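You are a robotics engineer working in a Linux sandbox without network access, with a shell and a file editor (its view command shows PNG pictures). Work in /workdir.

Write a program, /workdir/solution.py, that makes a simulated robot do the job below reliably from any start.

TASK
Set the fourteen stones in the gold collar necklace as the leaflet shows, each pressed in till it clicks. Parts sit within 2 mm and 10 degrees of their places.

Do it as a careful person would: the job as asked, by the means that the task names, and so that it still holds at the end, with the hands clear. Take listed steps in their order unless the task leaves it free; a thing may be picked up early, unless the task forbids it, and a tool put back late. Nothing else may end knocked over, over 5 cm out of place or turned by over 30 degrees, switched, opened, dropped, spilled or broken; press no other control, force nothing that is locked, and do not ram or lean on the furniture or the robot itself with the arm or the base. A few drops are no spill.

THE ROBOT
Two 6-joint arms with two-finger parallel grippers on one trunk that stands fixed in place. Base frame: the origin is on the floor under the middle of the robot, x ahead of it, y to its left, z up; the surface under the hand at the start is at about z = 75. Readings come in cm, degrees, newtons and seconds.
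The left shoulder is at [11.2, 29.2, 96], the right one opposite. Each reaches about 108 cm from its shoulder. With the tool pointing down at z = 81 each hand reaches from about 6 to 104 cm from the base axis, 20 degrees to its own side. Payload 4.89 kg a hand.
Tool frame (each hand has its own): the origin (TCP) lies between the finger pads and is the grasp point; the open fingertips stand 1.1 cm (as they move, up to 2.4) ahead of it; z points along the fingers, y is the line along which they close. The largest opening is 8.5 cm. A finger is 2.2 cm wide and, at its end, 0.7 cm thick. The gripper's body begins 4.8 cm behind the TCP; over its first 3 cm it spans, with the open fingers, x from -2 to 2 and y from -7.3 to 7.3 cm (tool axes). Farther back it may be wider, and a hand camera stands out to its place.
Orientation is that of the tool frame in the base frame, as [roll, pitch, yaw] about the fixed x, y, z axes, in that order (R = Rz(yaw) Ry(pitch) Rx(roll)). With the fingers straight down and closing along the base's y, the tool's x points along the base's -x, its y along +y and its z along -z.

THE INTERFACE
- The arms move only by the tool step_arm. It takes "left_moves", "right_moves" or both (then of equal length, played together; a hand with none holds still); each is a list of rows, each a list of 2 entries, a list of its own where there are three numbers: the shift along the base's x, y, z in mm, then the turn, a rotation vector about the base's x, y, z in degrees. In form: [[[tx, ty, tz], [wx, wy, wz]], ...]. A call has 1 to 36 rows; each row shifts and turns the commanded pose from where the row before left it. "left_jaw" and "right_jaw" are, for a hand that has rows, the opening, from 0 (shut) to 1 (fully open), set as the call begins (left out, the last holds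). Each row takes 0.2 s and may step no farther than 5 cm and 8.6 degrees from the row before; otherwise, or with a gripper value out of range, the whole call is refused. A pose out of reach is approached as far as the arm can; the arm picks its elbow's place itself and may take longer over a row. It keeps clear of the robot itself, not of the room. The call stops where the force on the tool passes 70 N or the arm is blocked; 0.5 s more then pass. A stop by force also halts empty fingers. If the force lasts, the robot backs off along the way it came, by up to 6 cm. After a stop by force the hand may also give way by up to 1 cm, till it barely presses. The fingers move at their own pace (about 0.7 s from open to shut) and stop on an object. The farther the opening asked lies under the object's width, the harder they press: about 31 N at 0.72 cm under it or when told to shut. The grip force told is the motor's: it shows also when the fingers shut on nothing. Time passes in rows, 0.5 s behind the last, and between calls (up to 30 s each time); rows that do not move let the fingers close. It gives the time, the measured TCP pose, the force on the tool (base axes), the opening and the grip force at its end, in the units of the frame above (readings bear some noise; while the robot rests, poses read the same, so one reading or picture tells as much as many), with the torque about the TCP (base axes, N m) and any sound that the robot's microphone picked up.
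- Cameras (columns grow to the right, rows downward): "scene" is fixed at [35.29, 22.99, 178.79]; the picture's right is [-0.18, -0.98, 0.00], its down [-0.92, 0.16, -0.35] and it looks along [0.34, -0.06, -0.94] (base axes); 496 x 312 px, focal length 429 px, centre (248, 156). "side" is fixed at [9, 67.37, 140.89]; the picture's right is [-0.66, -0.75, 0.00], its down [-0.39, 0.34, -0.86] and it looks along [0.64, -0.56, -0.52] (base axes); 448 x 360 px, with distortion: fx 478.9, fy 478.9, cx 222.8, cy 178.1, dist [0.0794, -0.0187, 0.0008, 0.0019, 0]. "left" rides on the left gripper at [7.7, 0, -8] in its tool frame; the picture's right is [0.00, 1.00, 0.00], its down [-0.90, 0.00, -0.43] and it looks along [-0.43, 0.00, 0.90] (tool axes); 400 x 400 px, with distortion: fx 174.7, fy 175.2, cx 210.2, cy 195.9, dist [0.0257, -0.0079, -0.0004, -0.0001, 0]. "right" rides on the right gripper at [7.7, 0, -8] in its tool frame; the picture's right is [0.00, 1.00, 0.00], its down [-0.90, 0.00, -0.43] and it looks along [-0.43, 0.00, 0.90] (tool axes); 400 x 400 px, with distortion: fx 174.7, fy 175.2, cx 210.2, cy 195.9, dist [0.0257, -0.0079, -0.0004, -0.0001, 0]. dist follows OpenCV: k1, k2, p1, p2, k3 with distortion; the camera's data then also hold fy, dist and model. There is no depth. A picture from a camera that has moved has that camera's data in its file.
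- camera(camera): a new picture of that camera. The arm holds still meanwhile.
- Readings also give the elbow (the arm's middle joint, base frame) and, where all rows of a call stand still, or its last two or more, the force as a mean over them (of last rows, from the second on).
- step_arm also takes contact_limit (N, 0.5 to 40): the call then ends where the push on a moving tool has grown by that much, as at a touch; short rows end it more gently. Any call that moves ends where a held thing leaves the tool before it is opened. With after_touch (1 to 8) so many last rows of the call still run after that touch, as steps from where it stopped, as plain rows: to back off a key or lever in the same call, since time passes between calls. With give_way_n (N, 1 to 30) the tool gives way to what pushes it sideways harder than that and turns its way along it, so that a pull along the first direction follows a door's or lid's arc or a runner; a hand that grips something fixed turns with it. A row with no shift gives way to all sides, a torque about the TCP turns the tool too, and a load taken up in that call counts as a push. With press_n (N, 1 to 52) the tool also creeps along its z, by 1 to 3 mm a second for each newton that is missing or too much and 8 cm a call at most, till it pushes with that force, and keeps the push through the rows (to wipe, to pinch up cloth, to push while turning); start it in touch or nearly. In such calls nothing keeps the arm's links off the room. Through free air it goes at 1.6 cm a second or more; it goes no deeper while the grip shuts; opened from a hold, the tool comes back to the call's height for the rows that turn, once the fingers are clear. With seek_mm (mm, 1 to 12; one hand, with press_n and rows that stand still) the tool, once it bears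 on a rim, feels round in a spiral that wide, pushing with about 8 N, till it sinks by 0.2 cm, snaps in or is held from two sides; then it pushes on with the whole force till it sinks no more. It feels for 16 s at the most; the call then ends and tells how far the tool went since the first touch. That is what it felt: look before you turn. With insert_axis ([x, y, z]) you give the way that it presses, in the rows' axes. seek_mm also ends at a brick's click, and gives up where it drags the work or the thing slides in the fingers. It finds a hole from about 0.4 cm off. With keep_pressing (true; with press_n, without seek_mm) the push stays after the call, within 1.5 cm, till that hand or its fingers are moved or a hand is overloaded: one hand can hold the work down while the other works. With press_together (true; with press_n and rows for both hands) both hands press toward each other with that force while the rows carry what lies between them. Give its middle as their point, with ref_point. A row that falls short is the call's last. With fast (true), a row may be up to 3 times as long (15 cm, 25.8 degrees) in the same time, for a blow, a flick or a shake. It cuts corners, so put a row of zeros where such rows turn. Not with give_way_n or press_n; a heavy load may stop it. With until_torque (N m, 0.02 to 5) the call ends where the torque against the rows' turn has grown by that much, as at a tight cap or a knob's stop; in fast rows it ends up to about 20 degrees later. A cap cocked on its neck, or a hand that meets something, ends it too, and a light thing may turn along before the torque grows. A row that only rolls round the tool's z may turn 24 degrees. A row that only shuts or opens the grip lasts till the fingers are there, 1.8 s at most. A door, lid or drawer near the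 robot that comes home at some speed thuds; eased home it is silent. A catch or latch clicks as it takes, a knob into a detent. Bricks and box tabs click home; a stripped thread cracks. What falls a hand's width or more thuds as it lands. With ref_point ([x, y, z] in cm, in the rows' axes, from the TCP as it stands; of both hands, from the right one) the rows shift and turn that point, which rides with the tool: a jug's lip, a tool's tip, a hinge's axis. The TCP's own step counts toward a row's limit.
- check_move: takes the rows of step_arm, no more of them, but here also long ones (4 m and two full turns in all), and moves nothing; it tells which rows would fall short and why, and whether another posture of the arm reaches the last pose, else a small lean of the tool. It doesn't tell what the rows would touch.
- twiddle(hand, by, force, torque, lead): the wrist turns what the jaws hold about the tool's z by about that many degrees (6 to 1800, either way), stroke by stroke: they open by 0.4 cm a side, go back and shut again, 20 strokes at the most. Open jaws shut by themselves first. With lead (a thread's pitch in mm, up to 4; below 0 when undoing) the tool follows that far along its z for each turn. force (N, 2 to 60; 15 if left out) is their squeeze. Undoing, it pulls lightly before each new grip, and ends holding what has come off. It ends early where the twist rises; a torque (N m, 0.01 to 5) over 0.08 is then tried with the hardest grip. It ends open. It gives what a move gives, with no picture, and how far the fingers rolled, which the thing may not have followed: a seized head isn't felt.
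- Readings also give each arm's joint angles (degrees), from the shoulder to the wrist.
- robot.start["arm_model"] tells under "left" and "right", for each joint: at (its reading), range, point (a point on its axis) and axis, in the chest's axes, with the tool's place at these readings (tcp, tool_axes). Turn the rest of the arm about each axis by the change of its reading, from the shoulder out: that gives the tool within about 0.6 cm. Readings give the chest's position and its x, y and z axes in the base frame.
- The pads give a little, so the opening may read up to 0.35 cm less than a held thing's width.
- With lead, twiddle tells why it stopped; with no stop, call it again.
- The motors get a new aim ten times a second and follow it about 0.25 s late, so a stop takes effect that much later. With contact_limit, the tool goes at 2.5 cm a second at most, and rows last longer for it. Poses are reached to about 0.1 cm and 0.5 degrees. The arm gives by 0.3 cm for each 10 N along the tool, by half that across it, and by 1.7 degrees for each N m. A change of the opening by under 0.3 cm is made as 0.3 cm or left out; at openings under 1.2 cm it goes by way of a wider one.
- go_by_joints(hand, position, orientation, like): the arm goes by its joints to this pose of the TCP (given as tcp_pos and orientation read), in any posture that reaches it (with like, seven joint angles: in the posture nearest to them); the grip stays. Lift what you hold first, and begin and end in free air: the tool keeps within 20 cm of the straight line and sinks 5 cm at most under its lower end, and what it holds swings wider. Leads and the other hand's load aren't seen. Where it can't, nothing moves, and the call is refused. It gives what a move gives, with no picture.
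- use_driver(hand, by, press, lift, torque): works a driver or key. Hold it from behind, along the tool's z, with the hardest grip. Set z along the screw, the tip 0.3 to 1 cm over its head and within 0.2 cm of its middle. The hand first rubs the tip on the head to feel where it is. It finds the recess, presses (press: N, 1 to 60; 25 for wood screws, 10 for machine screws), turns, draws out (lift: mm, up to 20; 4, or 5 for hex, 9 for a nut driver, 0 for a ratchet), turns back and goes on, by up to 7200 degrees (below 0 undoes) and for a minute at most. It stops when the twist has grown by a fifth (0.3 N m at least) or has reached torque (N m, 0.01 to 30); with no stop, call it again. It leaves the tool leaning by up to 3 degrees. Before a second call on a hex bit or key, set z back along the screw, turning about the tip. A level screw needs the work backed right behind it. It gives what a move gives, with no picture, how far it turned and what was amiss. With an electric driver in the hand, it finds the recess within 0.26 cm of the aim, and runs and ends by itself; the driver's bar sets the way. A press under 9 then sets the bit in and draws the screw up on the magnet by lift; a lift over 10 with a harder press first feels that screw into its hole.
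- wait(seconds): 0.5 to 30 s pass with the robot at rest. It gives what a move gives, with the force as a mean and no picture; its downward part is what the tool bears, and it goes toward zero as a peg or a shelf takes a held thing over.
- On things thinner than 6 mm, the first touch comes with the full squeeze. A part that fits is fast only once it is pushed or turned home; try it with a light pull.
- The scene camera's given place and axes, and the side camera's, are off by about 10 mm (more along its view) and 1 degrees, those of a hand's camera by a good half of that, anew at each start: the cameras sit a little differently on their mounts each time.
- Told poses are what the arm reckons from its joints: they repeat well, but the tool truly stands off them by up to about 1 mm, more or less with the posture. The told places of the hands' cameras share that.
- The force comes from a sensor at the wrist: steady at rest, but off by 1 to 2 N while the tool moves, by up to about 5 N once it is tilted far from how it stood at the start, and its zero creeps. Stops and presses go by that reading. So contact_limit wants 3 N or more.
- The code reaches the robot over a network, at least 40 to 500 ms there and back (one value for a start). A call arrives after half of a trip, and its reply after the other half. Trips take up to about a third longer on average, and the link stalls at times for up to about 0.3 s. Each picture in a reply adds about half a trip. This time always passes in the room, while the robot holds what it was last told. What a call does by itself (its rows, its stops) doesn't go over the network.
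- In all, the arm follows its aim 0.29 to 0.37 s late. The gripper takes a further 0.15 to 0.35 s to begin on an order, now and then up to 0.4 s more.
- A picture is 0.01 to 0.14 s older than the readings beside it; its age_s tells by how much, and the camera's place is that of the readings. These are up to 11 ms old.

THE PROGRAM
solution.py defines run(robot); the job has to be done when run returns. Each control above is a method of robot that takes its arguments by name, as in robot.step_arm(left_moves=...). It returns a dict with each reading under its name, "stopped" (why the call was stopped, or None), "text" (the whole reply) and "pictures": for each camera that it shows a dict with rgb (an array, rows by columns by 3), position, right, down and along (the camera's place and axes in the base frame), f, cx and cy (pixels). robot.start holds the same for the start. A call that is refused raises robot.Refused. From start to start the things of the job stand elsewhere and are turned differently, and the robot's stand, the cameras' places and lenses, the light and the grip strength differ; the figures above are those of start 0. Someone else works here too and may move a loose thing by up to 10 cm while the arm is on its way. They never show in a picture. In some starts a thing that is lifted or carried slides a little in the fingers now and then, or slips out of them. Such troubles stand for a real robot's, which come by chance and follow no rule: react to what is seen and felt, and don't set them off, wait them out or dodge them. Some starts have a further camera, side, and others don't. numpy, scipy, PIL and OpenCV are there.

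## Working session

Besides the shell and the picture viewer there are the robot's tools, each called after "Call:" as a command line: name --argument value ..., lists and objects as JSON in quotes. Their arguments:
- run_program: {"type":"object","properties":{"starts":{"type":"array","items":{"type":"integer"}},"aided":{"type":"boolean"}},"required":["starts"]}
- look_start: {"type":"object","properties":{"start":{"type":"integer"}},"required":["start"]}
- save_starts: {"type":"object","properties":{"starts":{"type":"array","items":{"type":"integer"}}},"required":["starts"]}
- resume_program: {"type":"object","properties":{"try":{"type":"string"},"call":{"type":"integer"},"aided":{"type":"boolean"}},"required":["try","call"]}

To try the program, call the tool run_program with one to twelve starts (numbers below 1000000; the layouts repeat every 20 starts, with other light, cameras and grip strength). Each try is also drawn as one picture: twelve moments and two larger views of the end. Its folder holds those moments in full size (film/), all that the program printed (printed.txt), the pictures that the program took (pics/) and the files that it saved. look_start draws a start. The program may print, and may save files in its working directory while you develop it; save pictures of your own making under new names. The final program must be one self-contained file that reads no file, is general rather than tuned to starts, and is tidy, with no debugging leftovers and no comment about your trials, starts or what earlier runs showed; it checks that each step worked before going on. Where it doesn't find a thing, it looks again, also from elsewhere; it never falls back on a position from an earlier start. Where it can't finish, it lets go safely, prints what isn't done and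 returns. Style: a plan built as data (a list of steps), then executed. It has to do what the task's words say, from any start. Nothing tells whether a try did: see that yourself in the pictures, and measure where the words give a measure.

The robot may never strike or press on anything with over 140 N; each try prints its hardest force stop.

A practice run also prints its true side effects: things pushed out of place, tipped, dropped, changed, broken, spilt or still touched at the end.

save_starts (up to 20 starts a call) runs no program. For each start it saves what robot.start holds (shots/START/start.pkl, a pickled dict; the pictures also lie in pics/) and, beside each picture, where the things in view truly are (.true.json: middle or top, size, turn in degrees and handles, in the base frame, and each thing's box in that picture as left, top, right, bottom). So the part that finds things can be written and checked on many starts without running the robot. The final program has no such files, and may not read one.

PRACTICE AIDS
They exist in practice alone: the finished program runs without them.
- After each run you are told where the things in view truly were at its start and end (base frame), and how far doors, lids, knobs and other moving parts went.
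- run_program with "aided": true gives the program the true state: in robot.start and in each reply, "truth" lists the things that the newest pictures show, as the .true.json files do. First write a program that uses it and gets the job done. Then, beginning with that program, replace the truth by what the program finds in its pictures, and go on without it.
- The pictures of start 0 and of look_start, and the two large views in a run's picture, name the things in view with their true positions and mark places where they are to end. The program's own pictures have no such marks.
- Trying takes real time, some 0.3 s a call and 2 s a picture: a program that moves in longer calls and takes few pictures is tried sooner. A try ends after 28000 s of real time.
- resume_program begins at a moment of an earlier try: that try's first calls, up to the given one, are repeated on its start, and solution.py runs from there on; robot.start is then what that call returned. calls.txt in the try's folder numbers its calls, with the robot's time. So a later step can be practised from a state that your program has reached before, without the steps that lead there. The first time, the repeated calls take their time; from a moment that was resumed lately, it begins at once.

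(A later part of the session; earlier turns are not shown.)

View /workdir/v/b.png

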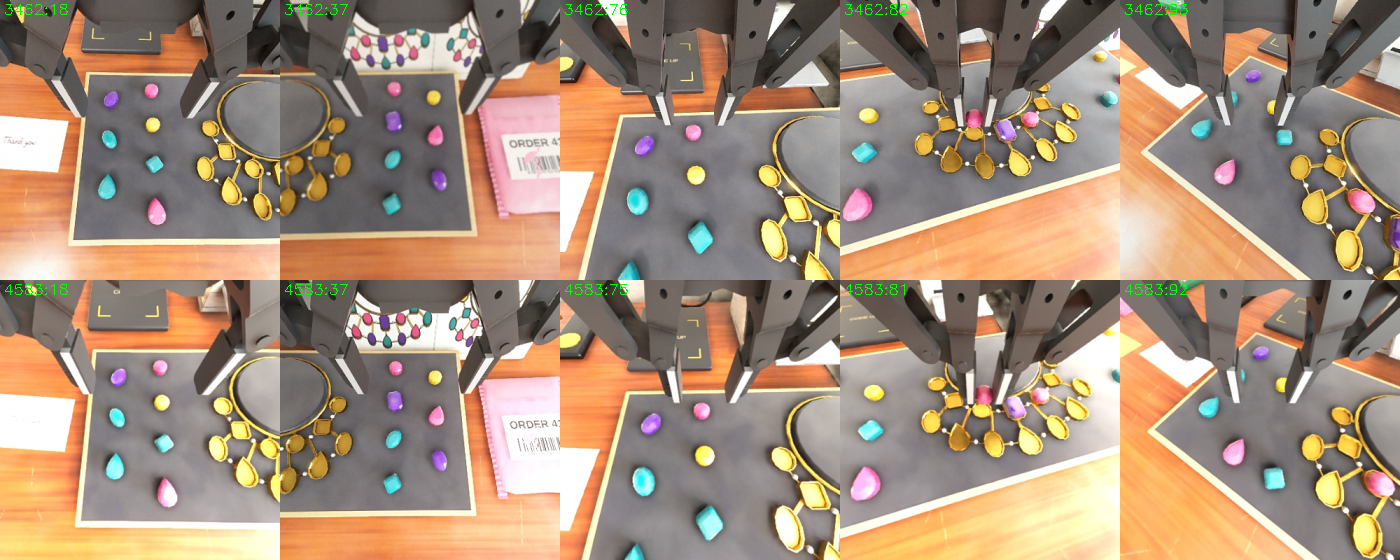

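Call:
run_program --starts '[13472,14593,15614,16735,17856,18977,19098,20119]'

```text
start 13472: the program ran to its end; ended at 558 s after 293 calls; force stops 0; side effects: none; picture: runs/015_start13472/film.png
truly, at the start (base frame, cm): purple oblong stone middle [71.7, -17.5, 78.1], turned -79.0 degrees; pink round stone middle [76.7, 13.5, 78.1], turned -109.0 degrees; pink round stone middle [76.7, -17.5, 78.1], turned -95.0 degrees; teal square stone middle [66.7, 13.5, 78.1], turned -57.0 degrees; teal square stone middle [61.7, -17.5, 78.1], turned -62.0 degrees; yellow round stone middle [75.2, -23.0, 78.1], turned -66.0 degrees; yellow round stone middle [71.7, 13.5, 78.1], turned -98.0 degrees; teal teardrop stone middle [64.2, 19.0, 78.1], turned -91.0 degrees; purple oval stone middle [64.2, -23.0, 78.1], turned -78.0 degrees; purple oval stone middle [75.2, 19.0, 78.1], turned -121.0 degrees; pink teardrop stone middle [61.7, 13.5, 78.1], turned -86.0 degrees; pink teardrop stone middle [69.7, -23.0, 78.1], turned -106.0 degrees; teal oval stone middle [69.7, 19.0, 78.1], turned -63.0 degrees; teal oval stone middle [66.7, -17.5, 78.1], turned -121.0 degrees; necklace frame middle [69.3, -2.0, 77.8], turned -90.0 degrees; eyelet press lever middle [91.8, 55.0, 100.5], turned to -0.0 degrees (shut 0.0, open 50.0)
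truly, at the end (base frame, cm): purple oblong stone middle [65.5, -2.0, 78.3], turned -90.0 degrees; pink round stone middle [66.3, 1.6, 78.3], turned -119.0 degrees; pink round stone middle [66.3, -5.6, 78.3], turned -93.0 degrees; teal square stone middle [68.3, 4.5, 78.3], turned 0.0 degrees; teal square stone middle [68.3, -8.5, 78.3], turned -180.0 degrees; yellow round stone middle [71.3, -10.0, 78.3], turned 179.0 degrees; yellow round stone middle [71.3, 6.0, 78.3], turned 0.0 degrees; teal teardrop stone middle [61.6, -2.0, 78.3], turned -89.0 degrees; purple oval stone middle [62.2, -5.6, 78.3], turned -91.0 degrees; purple oval stone middle [62.2, 1.6, 78.3], turned -90.0 degrees; pink teardrop stone middle [63.8, 4.8, 78.3], turned -90.0 degrees; pink teardrop stone middle [63.7, -8.8, 78.3], turned -91.0 degrees; teal oval stone middle [66.2, 7.4, 78.3], turned -91.0 degrees; teal oval stone middle [66.2, -11.4, 78.3], turned -93.0 degrees; scarf middle [51.4, -59.4, 77.3], its own corners [[48.5, -62.1, 75.5], [43.5, -68.0, 79.7], [44.7, -50.8, 75.0], [54.9, -49.1, 75.0]], 23% lying open; order slip middle [64.5, 47.0, 75.0], turned -90.0 degrees
truly, parts that move: eyelet press lever turns from 0 (shut) to 50 (open) degrees: -0 at the start, -0 to -0 on the way, -0 at the end; label printer power button slides from 0 (shut) to 2 (open) mm: -0 at the start, -0 to -0 on the way, -0 at the end
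All fourteen stones are set.

start 14593: the program ran to its end; ended at 567 s after 293 calls; force stops 0; side effects: none; picture: runs/015_start14593/film.png
truly, at the start (base frame, cm): purple oblong stone middle [76.7, -17.5, 78.1], turned -79.0 degrees; pink round stone middle [81.7, 13.5, 78.1], turned -109.0 degrees; pink round stone middle [81.7, -17.5, 78.1], turned -95.0 degrees; teal square stone middle [71.7, 13.5, 78.1], turned -57.0 degrees; teal square stone middle [66.7, -17.5, 78.1], turned -62.0 degrees; yellow round stone middle [80.2, -23.0, 78.1], turned -66.0 degrees; yellow round stone middle [76.7, 13.5, 78.1], turned -98.0 degrees; teal teardrop stone middle [69.2, 19.0, 78.1], turned -91.0 degrees; purple oval stone middle [69.2, -23.0, 78.1], turned -78.0 degrees; purple oval stone middle [80.2, 19.0, 78.1], turned -121.0 degrees; pink teardrop stone middle [66.7, 13.5, 78.1], turned -86.0 degrees; pink teardrop stone middle [74.7, -23.0, 78.1], turned -106.0 degrees; teal oval stone middle [74.7, 19.0, 78.1], turned -63.0 degrees; teal oval stone middle [71.7, -17.5, 78.1], turned -121.0 degrees; thank you card middle [75.0, 32.5, 75.0], turned -94.0 degrees; order slip middle [69.5, 47.0, 75.0], turned -90.0 degrees
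truly, at the end (base frame, cm): purple oblong stone middle [70.5, -2.0, 78.3], turned -90.0 degrees; pink round stone middle [71.2, 1.6, 78.3], turned -121.0 degrees; pink round stone middle [71.2, -5.6, 78.3], turned -91.0 degrees; teal square stone middle [73.3, 4.4, 78.3], turned 0.0 degrees; teal square stone middle [73.3, -8.5, 78.3], turned 180.0 degrees; yellow round stone middle [76.3, -10.0, 78.3], turned 180.0 degrees; yellow round stone middle [76.3, 6.0, 78.3], turned 0.0 degrees; teal teardrop stone middle [66.6, -2.0, 78.3], turned -91.0 degrees; purple oval stone middle [67.1, -5.6, 78.3], turned -90.0 degrees; purple oval stone middle [67.1, 1.6, 78.3], turned -90.0 degrees; pink teardrop stone middle [68.7, 4.8, 78.3], turned -91.0 degrees; pink teardrop stone middle [68.7, -8.8, 78.3], turned -91.0 degrees; teal oval stone middle [71.2, 7.4, 78.3], turned -89.0 degrees; teal oval stone middle [71.2, -11.4, 78.3], turned -91.0 degrees; scarf middle [56.4, -59.4, 77.3], its own corners [[53.5, -62.1, 75.5], [48.5, -68.0, 79.7], [49.7, -50.8, 75.0], [59.9, -49.1, 75.0]], 23% lying open; order slip middle [69.5, 47.0, 75.0], turned -90.0 degrees
truly, parts that move: label printer power button slides from 0 (shut) to 2 (open) mm: -0 at the start, -0 to -0 on the way, -0 at the end
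All fourteen stones are set.

start 15614: the program ran to its end; ended at 546 s after 295 calls; force stops 0; side effects: none; picture: runs/015_start15614/film.png
truly, at the start (base frame, cm): purple oblong stone middle [66.7, -27.5, 78.1], turned -79.0 degrees; pink round stone middle [71.7, 3.5, 78.1], turned -109.0 degrees; pink round stone middle [71.7, -27.5, 78.1], turned -95.0 degrees; teal square stone middle [61.7, 3.5, 78.1], turned -57.0 degrees; teal square stone middle [56.7, -27.5, 78.1], turned -62.0 degrees; yellow round stone middle [70.2, -33.0, 78.1], turned -66.0 degrees; yellow round stone middle [66.7, 3.5, 78.1], turned -98.0 degrees; teal teardrop stone middle [59.2, 9.0, 78.1], turned -90.0 degrees; purple oval stone middle [59.2, -33.0, 78.1], turned -78.0 degrees; purple oval stone middle [70.2, 9.0, 78.1], turned -121.0 degrees; pink teardrop stone middle [56.7, 3.5, 78.1], turned -86.0 degrees; pink teardrop stone middle [64.7, -33.0, 78.1], turned -106.0 degrees; teal oval stone middle [64.7, 9.0, 78.1], turned -63.0 degrees; teal oval stone middle [61.7, -27.5, 78.1], turned -121.0 degrees; necklace frame middle [64.3, -12.0, 77.8], turned -90.0 degrees; thank you card middle [65.0, 22.5, 75.0], turned -94.0 degrees
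truly, at the end (base frame, cm): purple oblong stone middle [60.5, -12.0, 78.3], turned -91.0 degrees; pink round stone middle [61.2, -8.4, 78.3], turned -119.0 degrees; pink round stone middle [61.2, -15.6, 78.3], turned -90.0 degrees; teal square stone middle [63.3, -5.5, 78.3], turned 0.0 degrees; teal square stone middle [63.3, -18.5, 78.3], turned 179.0 degrees; yellow round stone middle [66.3, -20.0, 78.3], turned -180.0 degrees; yellow round stone middle [66.3, -4.0, 78.3], turned 0.0 degrees; teal teardrop stone middle [56.6, -12.0, 78.3], turned -91.0 degrees; purple oval stone middle [57.1, -15.6, 78.3], turned -93.0 degrees; purple oval stone middle [57.2, -8.4, 78.3], turned -89.0 degrees; pink teardrop stone middle [58.7, -5.2, 78.3], turned -91.0 degrees; pink teardrop stone middle [58.7, -18.8, 78.3], turned -91.0 degrees; teal oval stone middle [61.2, -2.6, 78.3], turned -90.0 degrees; teal oval stone middle [61.2, -21.4, 78.3], turned -92.0 degrees; flower brooch middle [59.0, 48.0, 75.4], turned -180.0 degrees; order slip middle [59.5, 37.0, 75.0], turned -90.0 degrees
truly, parts that move: label printer power button slides from 0 (shut) to 2 (open) mm: -0 at the start, -0 to -0 on the way, -0 at the end
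All fourteen stones are set.

start 16735: the program ran to its end; ended at 564 s after 310 calls; force stops 0; side effects: none; picture: runs/015_start16735/film.png
truly, at the start (base frame, cm): purple oblong stone middle [71.7, -12.5, 78.1], turned -79.0 degrees; pink round stone middle [76.7, 18.5, 78.1], turned -109.0 degrees; pink round stone middle [76.7, -12.5, 78.1], turned -95.0 degrees; teal square stone middle [66.7, 18.5, 78.1], turned -57.0 degrees; teal square stone middle [61.7, -12.5, 78.1], turned -62.0 degrees; yellow round stone middle [75.2, -18.0, 78.1], turned -66.0 degrees; yellow round stone middle [71.7, 18.5, 78.1], turned -98.0 degrees; teal teardrop stone middle [64.2, 24.0, 78.1], turned -91.0 degrees; purple oval stone middle [64.2, -18.0, 78.1], turned -78.0 degrees; purple oval stone middle [75.2, 24.0, 78.1], turned -121.0 degrees; pink teardrop stone middle [61.7, 18.5, 78.1], turned -86.0 degrees; pink teardrop stone middle [69.7, -18.0, 78.1], turned -106.0 degrees; teal oval stone middle [69.7, 24.0, 78.1], turned -63.0 degrees; teal oval stone middle [66.7, -12.5, 78.1], turned -121.0 degrees; necklace frame middle [69.4, 3.0, 77.8], turned -90.0 degrees; necklace board middle [69.2, 3.0, 76.7], turned -90.0 degrees
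truly, at the end (base frame, cm): purple oblong stone middle [65.5, 3.0, 78.3], turned -90.0 degrees; pink round stone middle [66.3, 6.6, 78.3], turned -120.0 degrees; pink round stone middle [66.2, -0.6, 78.3], turned -91.0 degrees; teal square stone middle [68.3, 9.4, 78.3], turned -1.0 degrees; teal square stone middle [68.3, -3.5, 78.3], turned 180.0 degrees; yellow round stone middle [71.3, -5.0, 78.3], turned 178.0 degrees; yellow round stone middle [71.3, 11.0, 78.3], turned -1.0 degrees; teal teardrop stone middle [61.6, 3.0, 78.3], turned -89.0 degrees; purple oval stone middle [62.1, -0.6, 78.3], turned -91.0 degrees; purple oval stone middle [62.2, 6.6, 78.3], turned -90.0 degrees; pink teardrop stone middle [63.8, 9.8, 78.3], turned -90.0 degrees; pink teardrop stone middle [63.7, -3.8, 78.3], turned -91.0 degrees; teal oval stone middle [66.2, 12.4, 78.3], turned -89.0 degrees; teal oval stone middle [66.1, -6.4, 78.3], turned -91.0 degrees; scarf middle [51.4, -54.4, 77.3], its own corners [[48.5, -57.1, 75.5], [43.5, -63.0, 79.7], [44.7, -45.8, 75.0], [54.9, -44.1, 75.0]], 23% lying open; order slip middle [64.5, 52.0, 75.0], turned -90.0 degrees
truly, parts that move: label printer power button slides from 0 (shut) to 2 (open) mm: -0 at the start, -0 to -0 on the way, -0 at the end
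All fourteen stones are set.

start 17856: the program ran to its end; ended at 545 s after 291 calls; force stops 0; side effects: none; picture: runs/015_start17856/film.png
truly, at the start (base frame, cm): purple oblong stone middle [71.7, -22.5, 78.1], turned -79.0 degrees; pink round stone middle [76.7, 8.5, 78.1], turned -109.0 degrees; pink round stone middle [76.7, -22.5, 78.1], turned -95.0 degrees; teal square stone middle [66.7, 8.5, 78.1], turned -57.0 degrees; teal square stone middle [61.7, -22.5, 78.1], turned -62.0 degrees; yellow round stone middle [75.2, -28.0, 78.1], turned -66.0 degrees; yellow round stone middle [71.7, 8.5, 78.1], turned -98.0 degrees; teal teardrop stone middle [64.2, 14.0, 78.1], turned -91.0 degrees; purple oval stone middle [64.2, -28.0, 78.1], turned -78.0 degrees; purple oval stone middle [75.2, 14.0, 78.1], turned -121.0 degrees; pink teardrop stone middle [61.7, 8.5, 78.1], turned -86.0 degrees; pink teardrop stone middle [69.7, -28.0, 78.1], turned -106.0 degrees; teal oval stone middle [69.7, 14.0, 78.1], turned -63.0 degrees; teal oval stone middle [66.7, -22.5, 78.1], turned -121.0 degrees; necklace frame middle [69.3, -7.0, 77.8], turned -90.0 degrees; necklace board middle [69.2, -7.0, 76.7], turned -90.0 degrees
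truly, at the end (base frame, cm): purple oblong stone middle [65.5, -7.0, 78.3], turned -90.0 degrees; pink round stone middle [66.2, -3.4, 78.3], turned -120.0 degrees; pink round stone middle [66.2, -10.6, 78.3], turned -91.0 degrees; teal square stone middle [68.3, -0.6, 78.3], turned 0.0 degrees; teal square stone middle [68.3, -13.5, 78.3], turned -179.0 degrees; yellow round stone middle [71.3, -15.0, 78.3], turned 180.0 degrees; yellow round stone middle [71.3, 1.0, 78.3], turned 0.0 degrees; teal teardrop stone middle [61.6, -7.0, 78.3], turned -90.0 degrees; purple oval stone middle [62.2, -10.6, 78.3], turned -91.0 degrees; purple oval stone middle [62.1, -3.4, 78.3], turned -89.0 degrees; pink teardrop stone middle [63.7, -0.2, 78.3], turned -90.0 degrees; pink teardrop stone middle [63.7, -13.8, 78.3], turned -90.0 degrees; teal oval stone middle [66.2, 2.4, 78.3], turned -90.0 degrees; teal oval stone middle [66.2, -16.4, 78.3], turned -91.0 degrees; order slip middle [64.5, 42.0, 75.0], turned -90.0 degrees; scarf middle [51.4, -64.4, 77.3], its own corners [[48.5, -67.1, 75.5], [43.5, -73.0, 79.7], [44.7, -55.8, 75.0], [54.8, -54.1, 75.0]], 23% lying open
truly, parts that move: label printer power button slides from 0 (shut) to 2 (open) mm: -0 at the start, -0 to -0 on the way, -0 at the end
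All fourteen stones are set.

start 18977: the program ran to its end; ended at 604 s after 304 calls; force stops 0; side effects: none; picture: runs/015_start18977/film.png
truly, at the start (base frame, cm): purple oblong stone middle [76.7, -7.5, 78.1], turned -79.0 degrees; pink round stone middle [81.7, 23.5, 78.1], turned -109.0 degrees; pink round stone middle [81.7, -7.5, 78.1], turned -95.0 degrees; teal square stone middle [71.7, 23.5, 78.1], turned -57.0 degrees; teal square stone middle [66.7, -7.5, 78.1], turned -62.0 degrees; yellow round stone middle [80.2, -13.0, 78.1], turned -66.0 degrees; yellow round stone middle [76.7, 23.5, 78.1], turned -98.0 degrees; teal teardrop stone middle [69.2, 29.0, 78.1], turned -91.0 degrees; purple oval stone middle [69.2, -13.0, 78.1], turned -78.0 degrees; purple oval stone middle [80.2, 29.0, 78.1], turned -121.0 degrees; pink teardrop stone middle [66.7, 23.5, 78.1], turned -86.0 degrees; pink teardrop stone middle [74.7, -13.0, 78.1], turned -106.0 degrees; teal oval stone middle [74.7, 29.0, 78.1], turned -63.0 degrees; teal oval stone middle [71.7, -7.5, 78.1], turned -121.0 degrees; order slip middle [69.5, 57.0, 75.0], turned -90.0 degrees; thank you card middle [75.0, 42.5, 75.0], turned -94.0 degrees
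truly, at the end (base frame, cm): purple oblong stone middle [70.5, 8.0, 78.3], turned -90.0 degrees; pink round stone middle [71.3, 11.6, 78.3], turned -119.0 degrees; pink round stone middle [71.2, 4.4, 78.3], turned -90.0 degrees; teal square stone middle [73.3, 14.5, 78.3], turned -180.0 degrees; teal square stone middle [73.3, 1.5, 78.3], turned 179.0 degrees; yellow round stone middle [76.3, 0.0, 78.3], turned 179.0 degrees; yellow round stone middle [76.3, 16.0, 78.3], turned 1.0 degrees; teal teardrop stone middle [66.6, 8.0, 78.3], turned -90.0 degrees; purple oval stone middle [67.2, 4.4, 78.3], turned -92.0 degrees; purple oval stone middle [67.2, 11.6, 78.3], turned -90.0 degrees; pink teardrop stone middle [68.7, 14.8, 78.3], turned -90.0 degrees; pink teardrop stone middle [68.7, 1.2, 78.3], turned -92.0 degrees; teal oval stone middle [71.2, 17.4, 78.3], turned -89.0 degrees; teal oval stone middle [71.2, -1.4, 78.3], turned -90.0 degrees; scarf middle [56.4, -49.4, 77.3], its own corners [[53.5, -52.1, 75.5], [48.5, -58.0, 79.7], [49.7, -40.8, 75.0], [59.9, -39.1, 75.0]], 23% lying open; bracelet sleeve middle [74.6, -41.5, 75.6], turned -90.0 degrees
truly, parts that move: label printer power button slides from 0 (shut) to 2 (open) mm: -0 at the start, -0 to -0 on the way, -0 at the end
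All fourteen stones are set.

start 19098: the program ran to its end; ended at 539 s after 300 calls; force stops 0; side effects: none; picture: runs/015_start19098/film.png
truly, at the start (base frame, cm): purple oblong stone middle [71.7, -12.5, 78.1], turned -79.0 degrees; pink round stone middle [76.7, 18.5, 78.1], turned -109.0 degrees; pink round stone middle [76.7, -12.5, 78.1], turned -95.0 degrees; teal square stone middle [66.7, 18.5, 78.1], turned -57.0 degrees; teal square stone middle [61.7, -12.5, 78.1], turned -62.0 degrees; yellow round stone middle [75.2, -18.0, 78.1], turned -66.0 degrees; yellow round stone middle [71.7, 18.5, 78.1], turned -98.0 degrees; teal teardrop stone middle [64.2, 24.0, 78.1], turned -91.0 degrees; purple oval stone middle [64.2, -18.0, 78.1], turned -78.0 degrees; purple oval stone middle [75.2, 24.0, 78.1], turned -121.0 degrees; pink teardrop stone middle [61.7, 18.5, 78.1], turned -86.0 degrees; pink teardrop stone middle [69.7, -18.0, 78.1], turned -106.0 degrees; teal oval stone middle [69.7, 24.0, 78.1], turned -63.0 degrees; teal oval stone middle [66.7, -12.5, 78.1], turned -121.0 degrees; necklace frame middle [69.4, 3.0, 77.8], turned -90.0 degrees; thank you card middle [70.0, 37.5, 75.0], turned -94.0 degrees
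truly, at the end (base frame, cm): purple oblong stone middle [65.5, 3.0, 78.3], turned -90.0 degrees; pink round stone middle [66.3, 6.6, 78.3], turned -120.0 degrees; pink round stone middle [66.2, -0.6, 78.3], turned -90.0 degrees; teal square stone middle [68.3, 9.5, 78.3], turned 0.0 degrees; teal square stone middle [68.3, -3.5, 78.3], turned 180.0 degrees; yellow round stone middle [71.2, -5.0, 78.3], turned -180.0 degrees; yellow round stone middle [71.3, 11.0, 78.3], turned -1.0 degrees; teal teardrop stone middle [61.6, 3.0, 78.3], turned -90.0 degrees; purple oval stone middle [62.1, -0.5, 78.3], turned -91.0 degrees; purple oval stone middle [62.2, 6.6, 78.3], turned -90.0 degrees; pink teardrop stone middle [63.8, 9.9, 78.3], turned -91.0 degrees; pink teardrop stone middle [63.7, -3.8, 78.3], turned -91.0 degrees; teal oval stone middle [66.3, 12.4, 78.3], turned -90.0 degrees; teal oval stone middle [66.2, -6.4, 78.3], turned -90.0 degrees; scarf middle [51.4, -54.4, 77.3], its own corners [[48.5, -57.1, 75.5], [43.5, -63.0, 79.7], [44.7, -45.8, 75.0], [54.9, -44.1, 75.0]], 23% lying open; order slip middle [64.5, 52.0, 75.0], turned -90.0 degrees
truly, parts that move: label printer power button slides from 0 (shut) to 2 (open) mm: -0 at the start, -0 to -0 on the way, -0 at the end
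All fourteen stones are set.

start 20119: the program ran to its end; ended at 620 s after 292 calls; force stops 0; side effects: none; picture: runs/015_start20119/film.png
truly, at the start (base frame, cm): purple oblong stone middle [71.7, -22.5, 78.1], turned -79.0 degrees; pink round stone middle [76.7, 8.5, 78.1], turned -109.0 degrees; pink round stone middle [76.7, -22.5, 78.1], turned -95.0 degrees; teal square stone middle [66.7, 8.5, 78.1], turned -57.0 degrees; teal square stone middle [61.7, -22.5, 78.1], turned -62.0 degrees; yellow round stone middle [75.2, -28.0, 78.1], turned -66.0 degrees; yellow round stone middle [71.7, 8.5, 78.1], turned -98.0 degrees; teal teardrop stone middle [64.2, 14.0, 78.1], turned -91.0 degrees; purple oval stone middle [64.2, -28.0, 78.1], turned -78.0 degrees; purple oval stone middle [75.2, 14.0, 78.1], turned -121.0 degrees; pink teardrop stone middle [61.7, 8.5, 78.1], turned -86.0 degrees; pink teardrop stone middle [69.7, -28.0, 78.1], turned -106.0 degrees; teal oval stone middle [69.7, 14.0, 78.1], turned -63.0 degrees; teal oval stone middle [66.7, -22.5, 78.1], turned -121.0 degrees; thank you card middle [70.0, 27.5, 75.0], turned -94.0 degrees; padded mailer middle [68.0, -42.0, 75.7], turned -88.0 degrees
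truly, at the end (base frame, cm): purple oblong stone middle [65.5, -7.0, 78.3], turned -90.0 degrees; pink round stone middle [66.2, -3.4, 78.3], turned -117.0 degrees; pink round stone middle [66.2, -10.6, 78.3], turned -89.0 degrees; teal square stone middle [68.3, -0.6, 78.3], turned 0.0 degrees; teal square stone middle [68.3, -13.5, 78.3], turned -179.0 degrees; yellow round stone middle [71.3, -15.1, 78.3], turned -179.0 degrees; yellow round stone middle [71.3, 1.0, 78.3], turned 1.0 degrees; teal teardrop stone middle [61.6, -7.0, 78.3], turned -89.0 degrees; purple oval stone middle [62.1, -10.6, 78.3], turned -90.0 degrees; purple oval stone middle [62.1, -3.5, 78.3], turned -89.0 degrees; pink teardrop stone middle [63.7, -0.2, 78.3], turned -89.0 degrees; pink teardrop stone middle [63.7, -13.8, 78.3], turned -91.0 degrees; teal oval stone middle [66.2, 2.4, 78.3], turned -90.0 degrees; teal oval stone middle [66.2, -16.4, 78.3], turned -91.0 degrees; order slip middle [64.5, 42.0, 75.0], turned -90.0 degrees; scarf middle [51.4, -64.4, 77.3], its own corners [[48.5, -67.1, 75.5], [43.5, -73.0, 79.7], [44.7, -55.8, 75.0], [54.8, -54.1, 75.0]], 23% lying open
truly, parts that move: label printer power button slides from 0 (shut) to 2 (open) mm: -0 at the start, -0 to -0 on the way, -0 at the end
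All fourteen stones are set.
```

```bash
cd /workdir && md5sum solution.py final_copy.py && for d in runs/014* runs/015*; do echo $d $(grep -c camera $d/calls.txt) $(wc -l < $d/printed.txt); done; cat runs/015*/printed.txt | head -40
```

```text
779e888cbfee653b7e6e232a5eb8b411  solution.py
779e888cbfee653b7e6e232a5eb8b411  final_copy.py
runs/014_start10109 41 1
runs/014_start11230 41 1
runs/014_start1200 41 1
runs/014_start12351 41 1
runs/014_start2341 41 1
runs/014_start3462 47 1
runs/014_start4583 47 1
runs/014_start5604 41 1
runs/014_start6725 41 1
runs/014_start7846 41 1
runs/014_start8967 41 1
runs/014_start9088 41 1
runs/015_start13472 41 1
runs/015_start14593 41 1
runs/015_start15614 42 1
runs/015_start16735 47 1
runs/015_start17856 41 1
runs/015_start18977 47 1
runs/015_start19098 41 1
runs/015_start20119 41 1
All fourteen stones are set.
All fourteen stones are set.
All fourteen stones are set.
All fourteen stones are set.
All fourteen stones are set.
All fourteen stones are set.
All fourteen stones are set.
All fourteen stones are set.
```

```bash
cd /workdir && for s in 15614 16735 18977 17856; do echo == $s; ls runs/015_start$s/pics | grep png | tr '\n' ' '; echo; wc -l runs/015_start$s/calls.txt; done; grep -n "def \|camera(" solution.py | head -120
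```

```text
== 15614
000_left.png 000_right.png 000_scene.png 000_side.png 004_left.png 006_left.png 009_left.png 011_left.png 014_left.png 023_left.png 028_right.png 031_right.png 033_right.png 036_right.png 038_right.png 047_right.png 050_right.png 057_right.png 071_right.png 079_right.png 096_left.png 104_left.png 118_left.png 125_left.png 138_left.png 145_left.png 162_right.png 169_right.png 181_right.png 188_right.png 201_right.png 208_right.png 222_left.png 229_left.png 241_left.png 247_left.png 260_left.png 267_left.png 278_left.png 285_left.png 299_right.png 305_right.png 317_right.png 323_right.png 336_right.png 338_right.png 
295 runs/015_start15614/calls.txt
== 16735
000_left.png 000_right.png 000_scene.png 000_side.png 004_left.png 006_left.png 009_left.png 011_left.png 014_left.png 023_left.png 028_right.png 031_right.png 033_right.png 036_right.png 038_right.png 047_right.png 050_right.png 057_right.png 071_right.png 079_right.png 096_left.png 103_left.png 116_left.png 123_left.png 137_left.png 144_left.png 162_right.png 168_right.png 181_right.png 188_right.png 202_right.png 209_right.png 223_left.png 230_left.png 242_left.png 248_left.png 261_left.png 268_left.png 282_left.png 288_left.png 303_right.png 309_right.png 323_right.png 325_right.png 327_right.png 330_right.png 332_right.png 334_right.png 336_right.png 343_right.png 355_right.png 
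310 runs/015_start16735/calls.txt
== 18977
000_left.png 000_right.png 000_scene.png 000_side.png 004_left.png 006_left.png 009_left.png 011_left.png 014_left.png 023_left.png 029_right.png 031_right.png 034_right.png 036_right.png 039_right.png 048_right.png 050_right.png 058_right.png 073_right.png 081_right.png 099_left.png 106_left.png 119_left.png 121_left.png 124_left.png 126_left.png 128_left.png 130_left.png 133_left.png 141_left.png 154_left.png 161_left.png 177_right.png 184_right.png 196_right.png 203_right.png 217_right.png 223_right.png 235_left.png 241_left.png 253_left.png 260_left.png 272_left.png 278_left.png 290_left.png 296_left.png 312_right.png 319_right.png 330_right.png 337_right.png 349_right.png 
304 runs/015_start18977/calls.txt
== 17856
000_left.png 000_right.png 000_scene.png 000_side.png 004_left.png 006_left.png 009_left.png 011_left.png 014_left.png 023_left.png 028_right.png 031_right.png 033_right.png 036_right.png 038_right.png 047_right.png 050_right.png 057_right.png 071_right.png 079_right.png 097_left.png 104_left.png 118_left.png 125_left.png 138_left.png 145_left.png 161_right.png 168_right.png 180_right.png 187_right.png 200_right.png 207_right.png 221_left.png 228_left.png 242_left.png 248_left.png 260_left.png 267_left.png 279_left.png 285_left.png 299_right.png 305_right.png 317_right.png 323_right.png 335_right.png 
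291 runs/015_start17856/calls.txt
43:def turn(axis, degrees):
47:def rotvec_matrix(degrees):
51:def wrap(angle, period=360.0):
55:def circle(count):
60:def at_height(points, z):
64:def on_row(row, angle, z=0.0):
68:def gap(a, b):
73:def hull(points):
77:def outside(polygon, points):
89:    def __call__(self, points):
92:    def __mul__(self, other):
95:    def inverse(self):
98:    def raised(self, height):
101:    def nudged(self, change):
106:    def yaw(self):
110:    def tilt(self):
114:def level(pos, yaw=0.0):
118:def prism(outline, bottom, top):
125:    def __init__(self, outline, period, grip_yaws, waist=0.0):
134:def cut_corner_outline(x, y, corner):
156:def colour_of(kind):
160:def kinds_of(colour):
164:def cut_of(kind):
176:    def corners(self):
180:    def __str__(self):
191:    def centre(self):
195:    def corners(self):
198:    def overturned(self):
216:    def __init__(self, picture):
230:    def without(self, solids):
240:    def unhidden(self, pixels):
243:    def project(self, points, pose=None):
252:    def rays(self, pixels):
257:    def on_plane(self, pixels, z):
261:    def shows(self, pixels, margin=3):
264:    def scale_at(self, point):
268:    def from_above(self, image, middle, reach, cell):
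274:    def mask(self, colour):
280:def disc(width):
284:def sample(image, pixels):
289:def peak_offset(before, peak, after):
293:def spot_necklace(view, cups, board_z):
318:def white_dots(view, middle):
334:def match_pearls(view, guess, shift, twist, stretch):
356:def fit_necklace(view, guess, found, pixels):
358:    def errors(change):
367:def fit_mount(sightings, guess):
369:    def unpack(change):
372:    def errors(change):
380:def along_outline(polygon):
390:def trace_edge(view, polygon, reach=2.25, colour=None):
407:def outlines(view, colour, z):
421:def middle_of(outline):
425:def shade_weights(view, outline, centre):
433:def refine_stone(kind, pose, sightings, freedom):
441:    def errors(change):
446:    def cost(change):
455:def best_of(stones):
459:def fit_stone(kind, centre, sightings, turns, freedom, tries=2):
473:def retrace(stone, views, freedom):
479:def facet_ripple(view, stone, sides):
490:def fit_upright(kind, centre, sightings, rise=0.03):
501:def stones_in(view, colour, z):
509:def fit_held(view, stone):
527:def crossing(sightings):
535:def sightings_near(place, colour, views, reach):
546:def fit_anyhow(colour, sightings):
575:    def __init__(self, robot, name):
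586:    def reading(self, name):
590:    def pose(self):
595:    def board_z(self):
599:    def holds(self):
602:    def listen(self, reply):
607:    def step(self, rows, opening=None, **options):
612:    def rows_to(self, target, pace):
628:    def posture(self, pose):
637:    def wound_yaw(self, pose):
641:    def reaches(self, pose):
650:    def move(self, target, opening=None, pace=3.0, **options):
659:    def lower(self, target):
664:    def grip(self, opening):
668:    def press(self, force, **options):
673:    def ease(self):
680:    def rise(self, height):
687:    def go(self, target, opening=None):
696:    def withdraw(self):
701:    def look(self):
702:        view = View(self.listen(self.robot.camera(camera=self.name))["pictures"][self.name])
720:    def __init__(self, solids):
724:    def clearance(self, points, enough):
741:def finger_points(opening):
748:def upright_grips(kind):
758:def pinches(kind):
771:def pad_cover(patch):
777:def put_drawbacks(held, shifts, urge):
787:def righting_grips(stone, obstacles, hand, urge):
819:    def __init__(self, robot):
827:    def plan(self):
842:    def necklace(self):
845:    def local(self, points):
848:    def frame(self):
854:    def stone_in(self, cup):
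857:    def stones(self, colours=HUES):
861:    def ground(self):
864:    def obstacles(self):
867:    def lookalikes(self, colour):
872:    def elbow_room(self, places):
878:    def use(self, hand):
885:    def use_hand_for(self, *places):
893:    def wide_views(self):
898:            yield View(self.robot.camera(camera=camera)["pictures"][camera])
904:    def find_necklace(self):
913:    def necklace_views(self):
920:    def true_camera(self, hand):
934:    def true_height(self, hand):
944:    def track_necklace(self, view, shift=1.0, twist=6, least=4):
954:    def look_down_on(self, place):
964:    def take_stock(self, view, colours=HUES):
974:    def survey(self, hand):
977:    def count_stones(self):
```

```bash
cd /workdir && for s in 15614 16735 18977 17856; do echo == $s; grep -n camera runs/015_start$s/calls.txt | cut -d: -f1 | tr '\n' ' '; echo; done; head -30 runs/015_start15614/calls.txt | cut -c1-200
```

```text
== 15614
3 5 7 9 11 18 22 24 26 28 30 37 39 45 56 62 75 82 94 100 111 117 131 137 148 154 166 172 185 191 202 208 220 226 237 243 256 262 273 279 291 293 
== 16735
3 5 7 9 11 18 22 24 26 28 30 37 39 45 56 62 75 81 92 98 110 116 131 137 148 154 167 173 186 192 203 209 221 227 240 246 260 266 279 281 283 285 287 289 291 298 309 
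== 18977
3 5 7 9 11 18 22 24 26 28 30 37 39 45 57 63 77 83 94 96 98 100 102 104 106 113 124 130 144 150 161 167 180 186 196 202 213 219 230 236 247 253 268 274 285 291 303 
== 17856
3 5 7 9 11 18 22 24 26 28 30 37 39 45 56 62 76 82 93 99 110 116 130 136 147 153 165 171 184 190 203 209 220 226 237 243 256 262 273 279 290 
1 2.5 s step_arm
2 6.6 s step_arm
3 6.8 s camera
4 9.9 s step_arm
5 10.0 s camera
6 13.2 s step_arm
7 13.3 s camera
8 16.5 s step_arm
9 16.6 s camera
10 19.8 s step_arm
11 19.9 s camera
12 21.7 s step_arm
13 23.0 s step_arm
14 25.4 s step_arm
15 27.7 s step_arm
16 29.5 s step_arm
17 32.0 s step_arm
18 32.2 s camera
19 35.0 s step_arm
20 38.4 s step_arm
21 41.9 s step_arm
22 42.1 s camera
23 45.2 s step_arm
24 45.4 s camera
25 48.5 s step_arm
26 48.6 s camera
27 51.8 s step_arm
28 51.9 s camera
29 55.0 s step_arm
30 55.2 s camera
```

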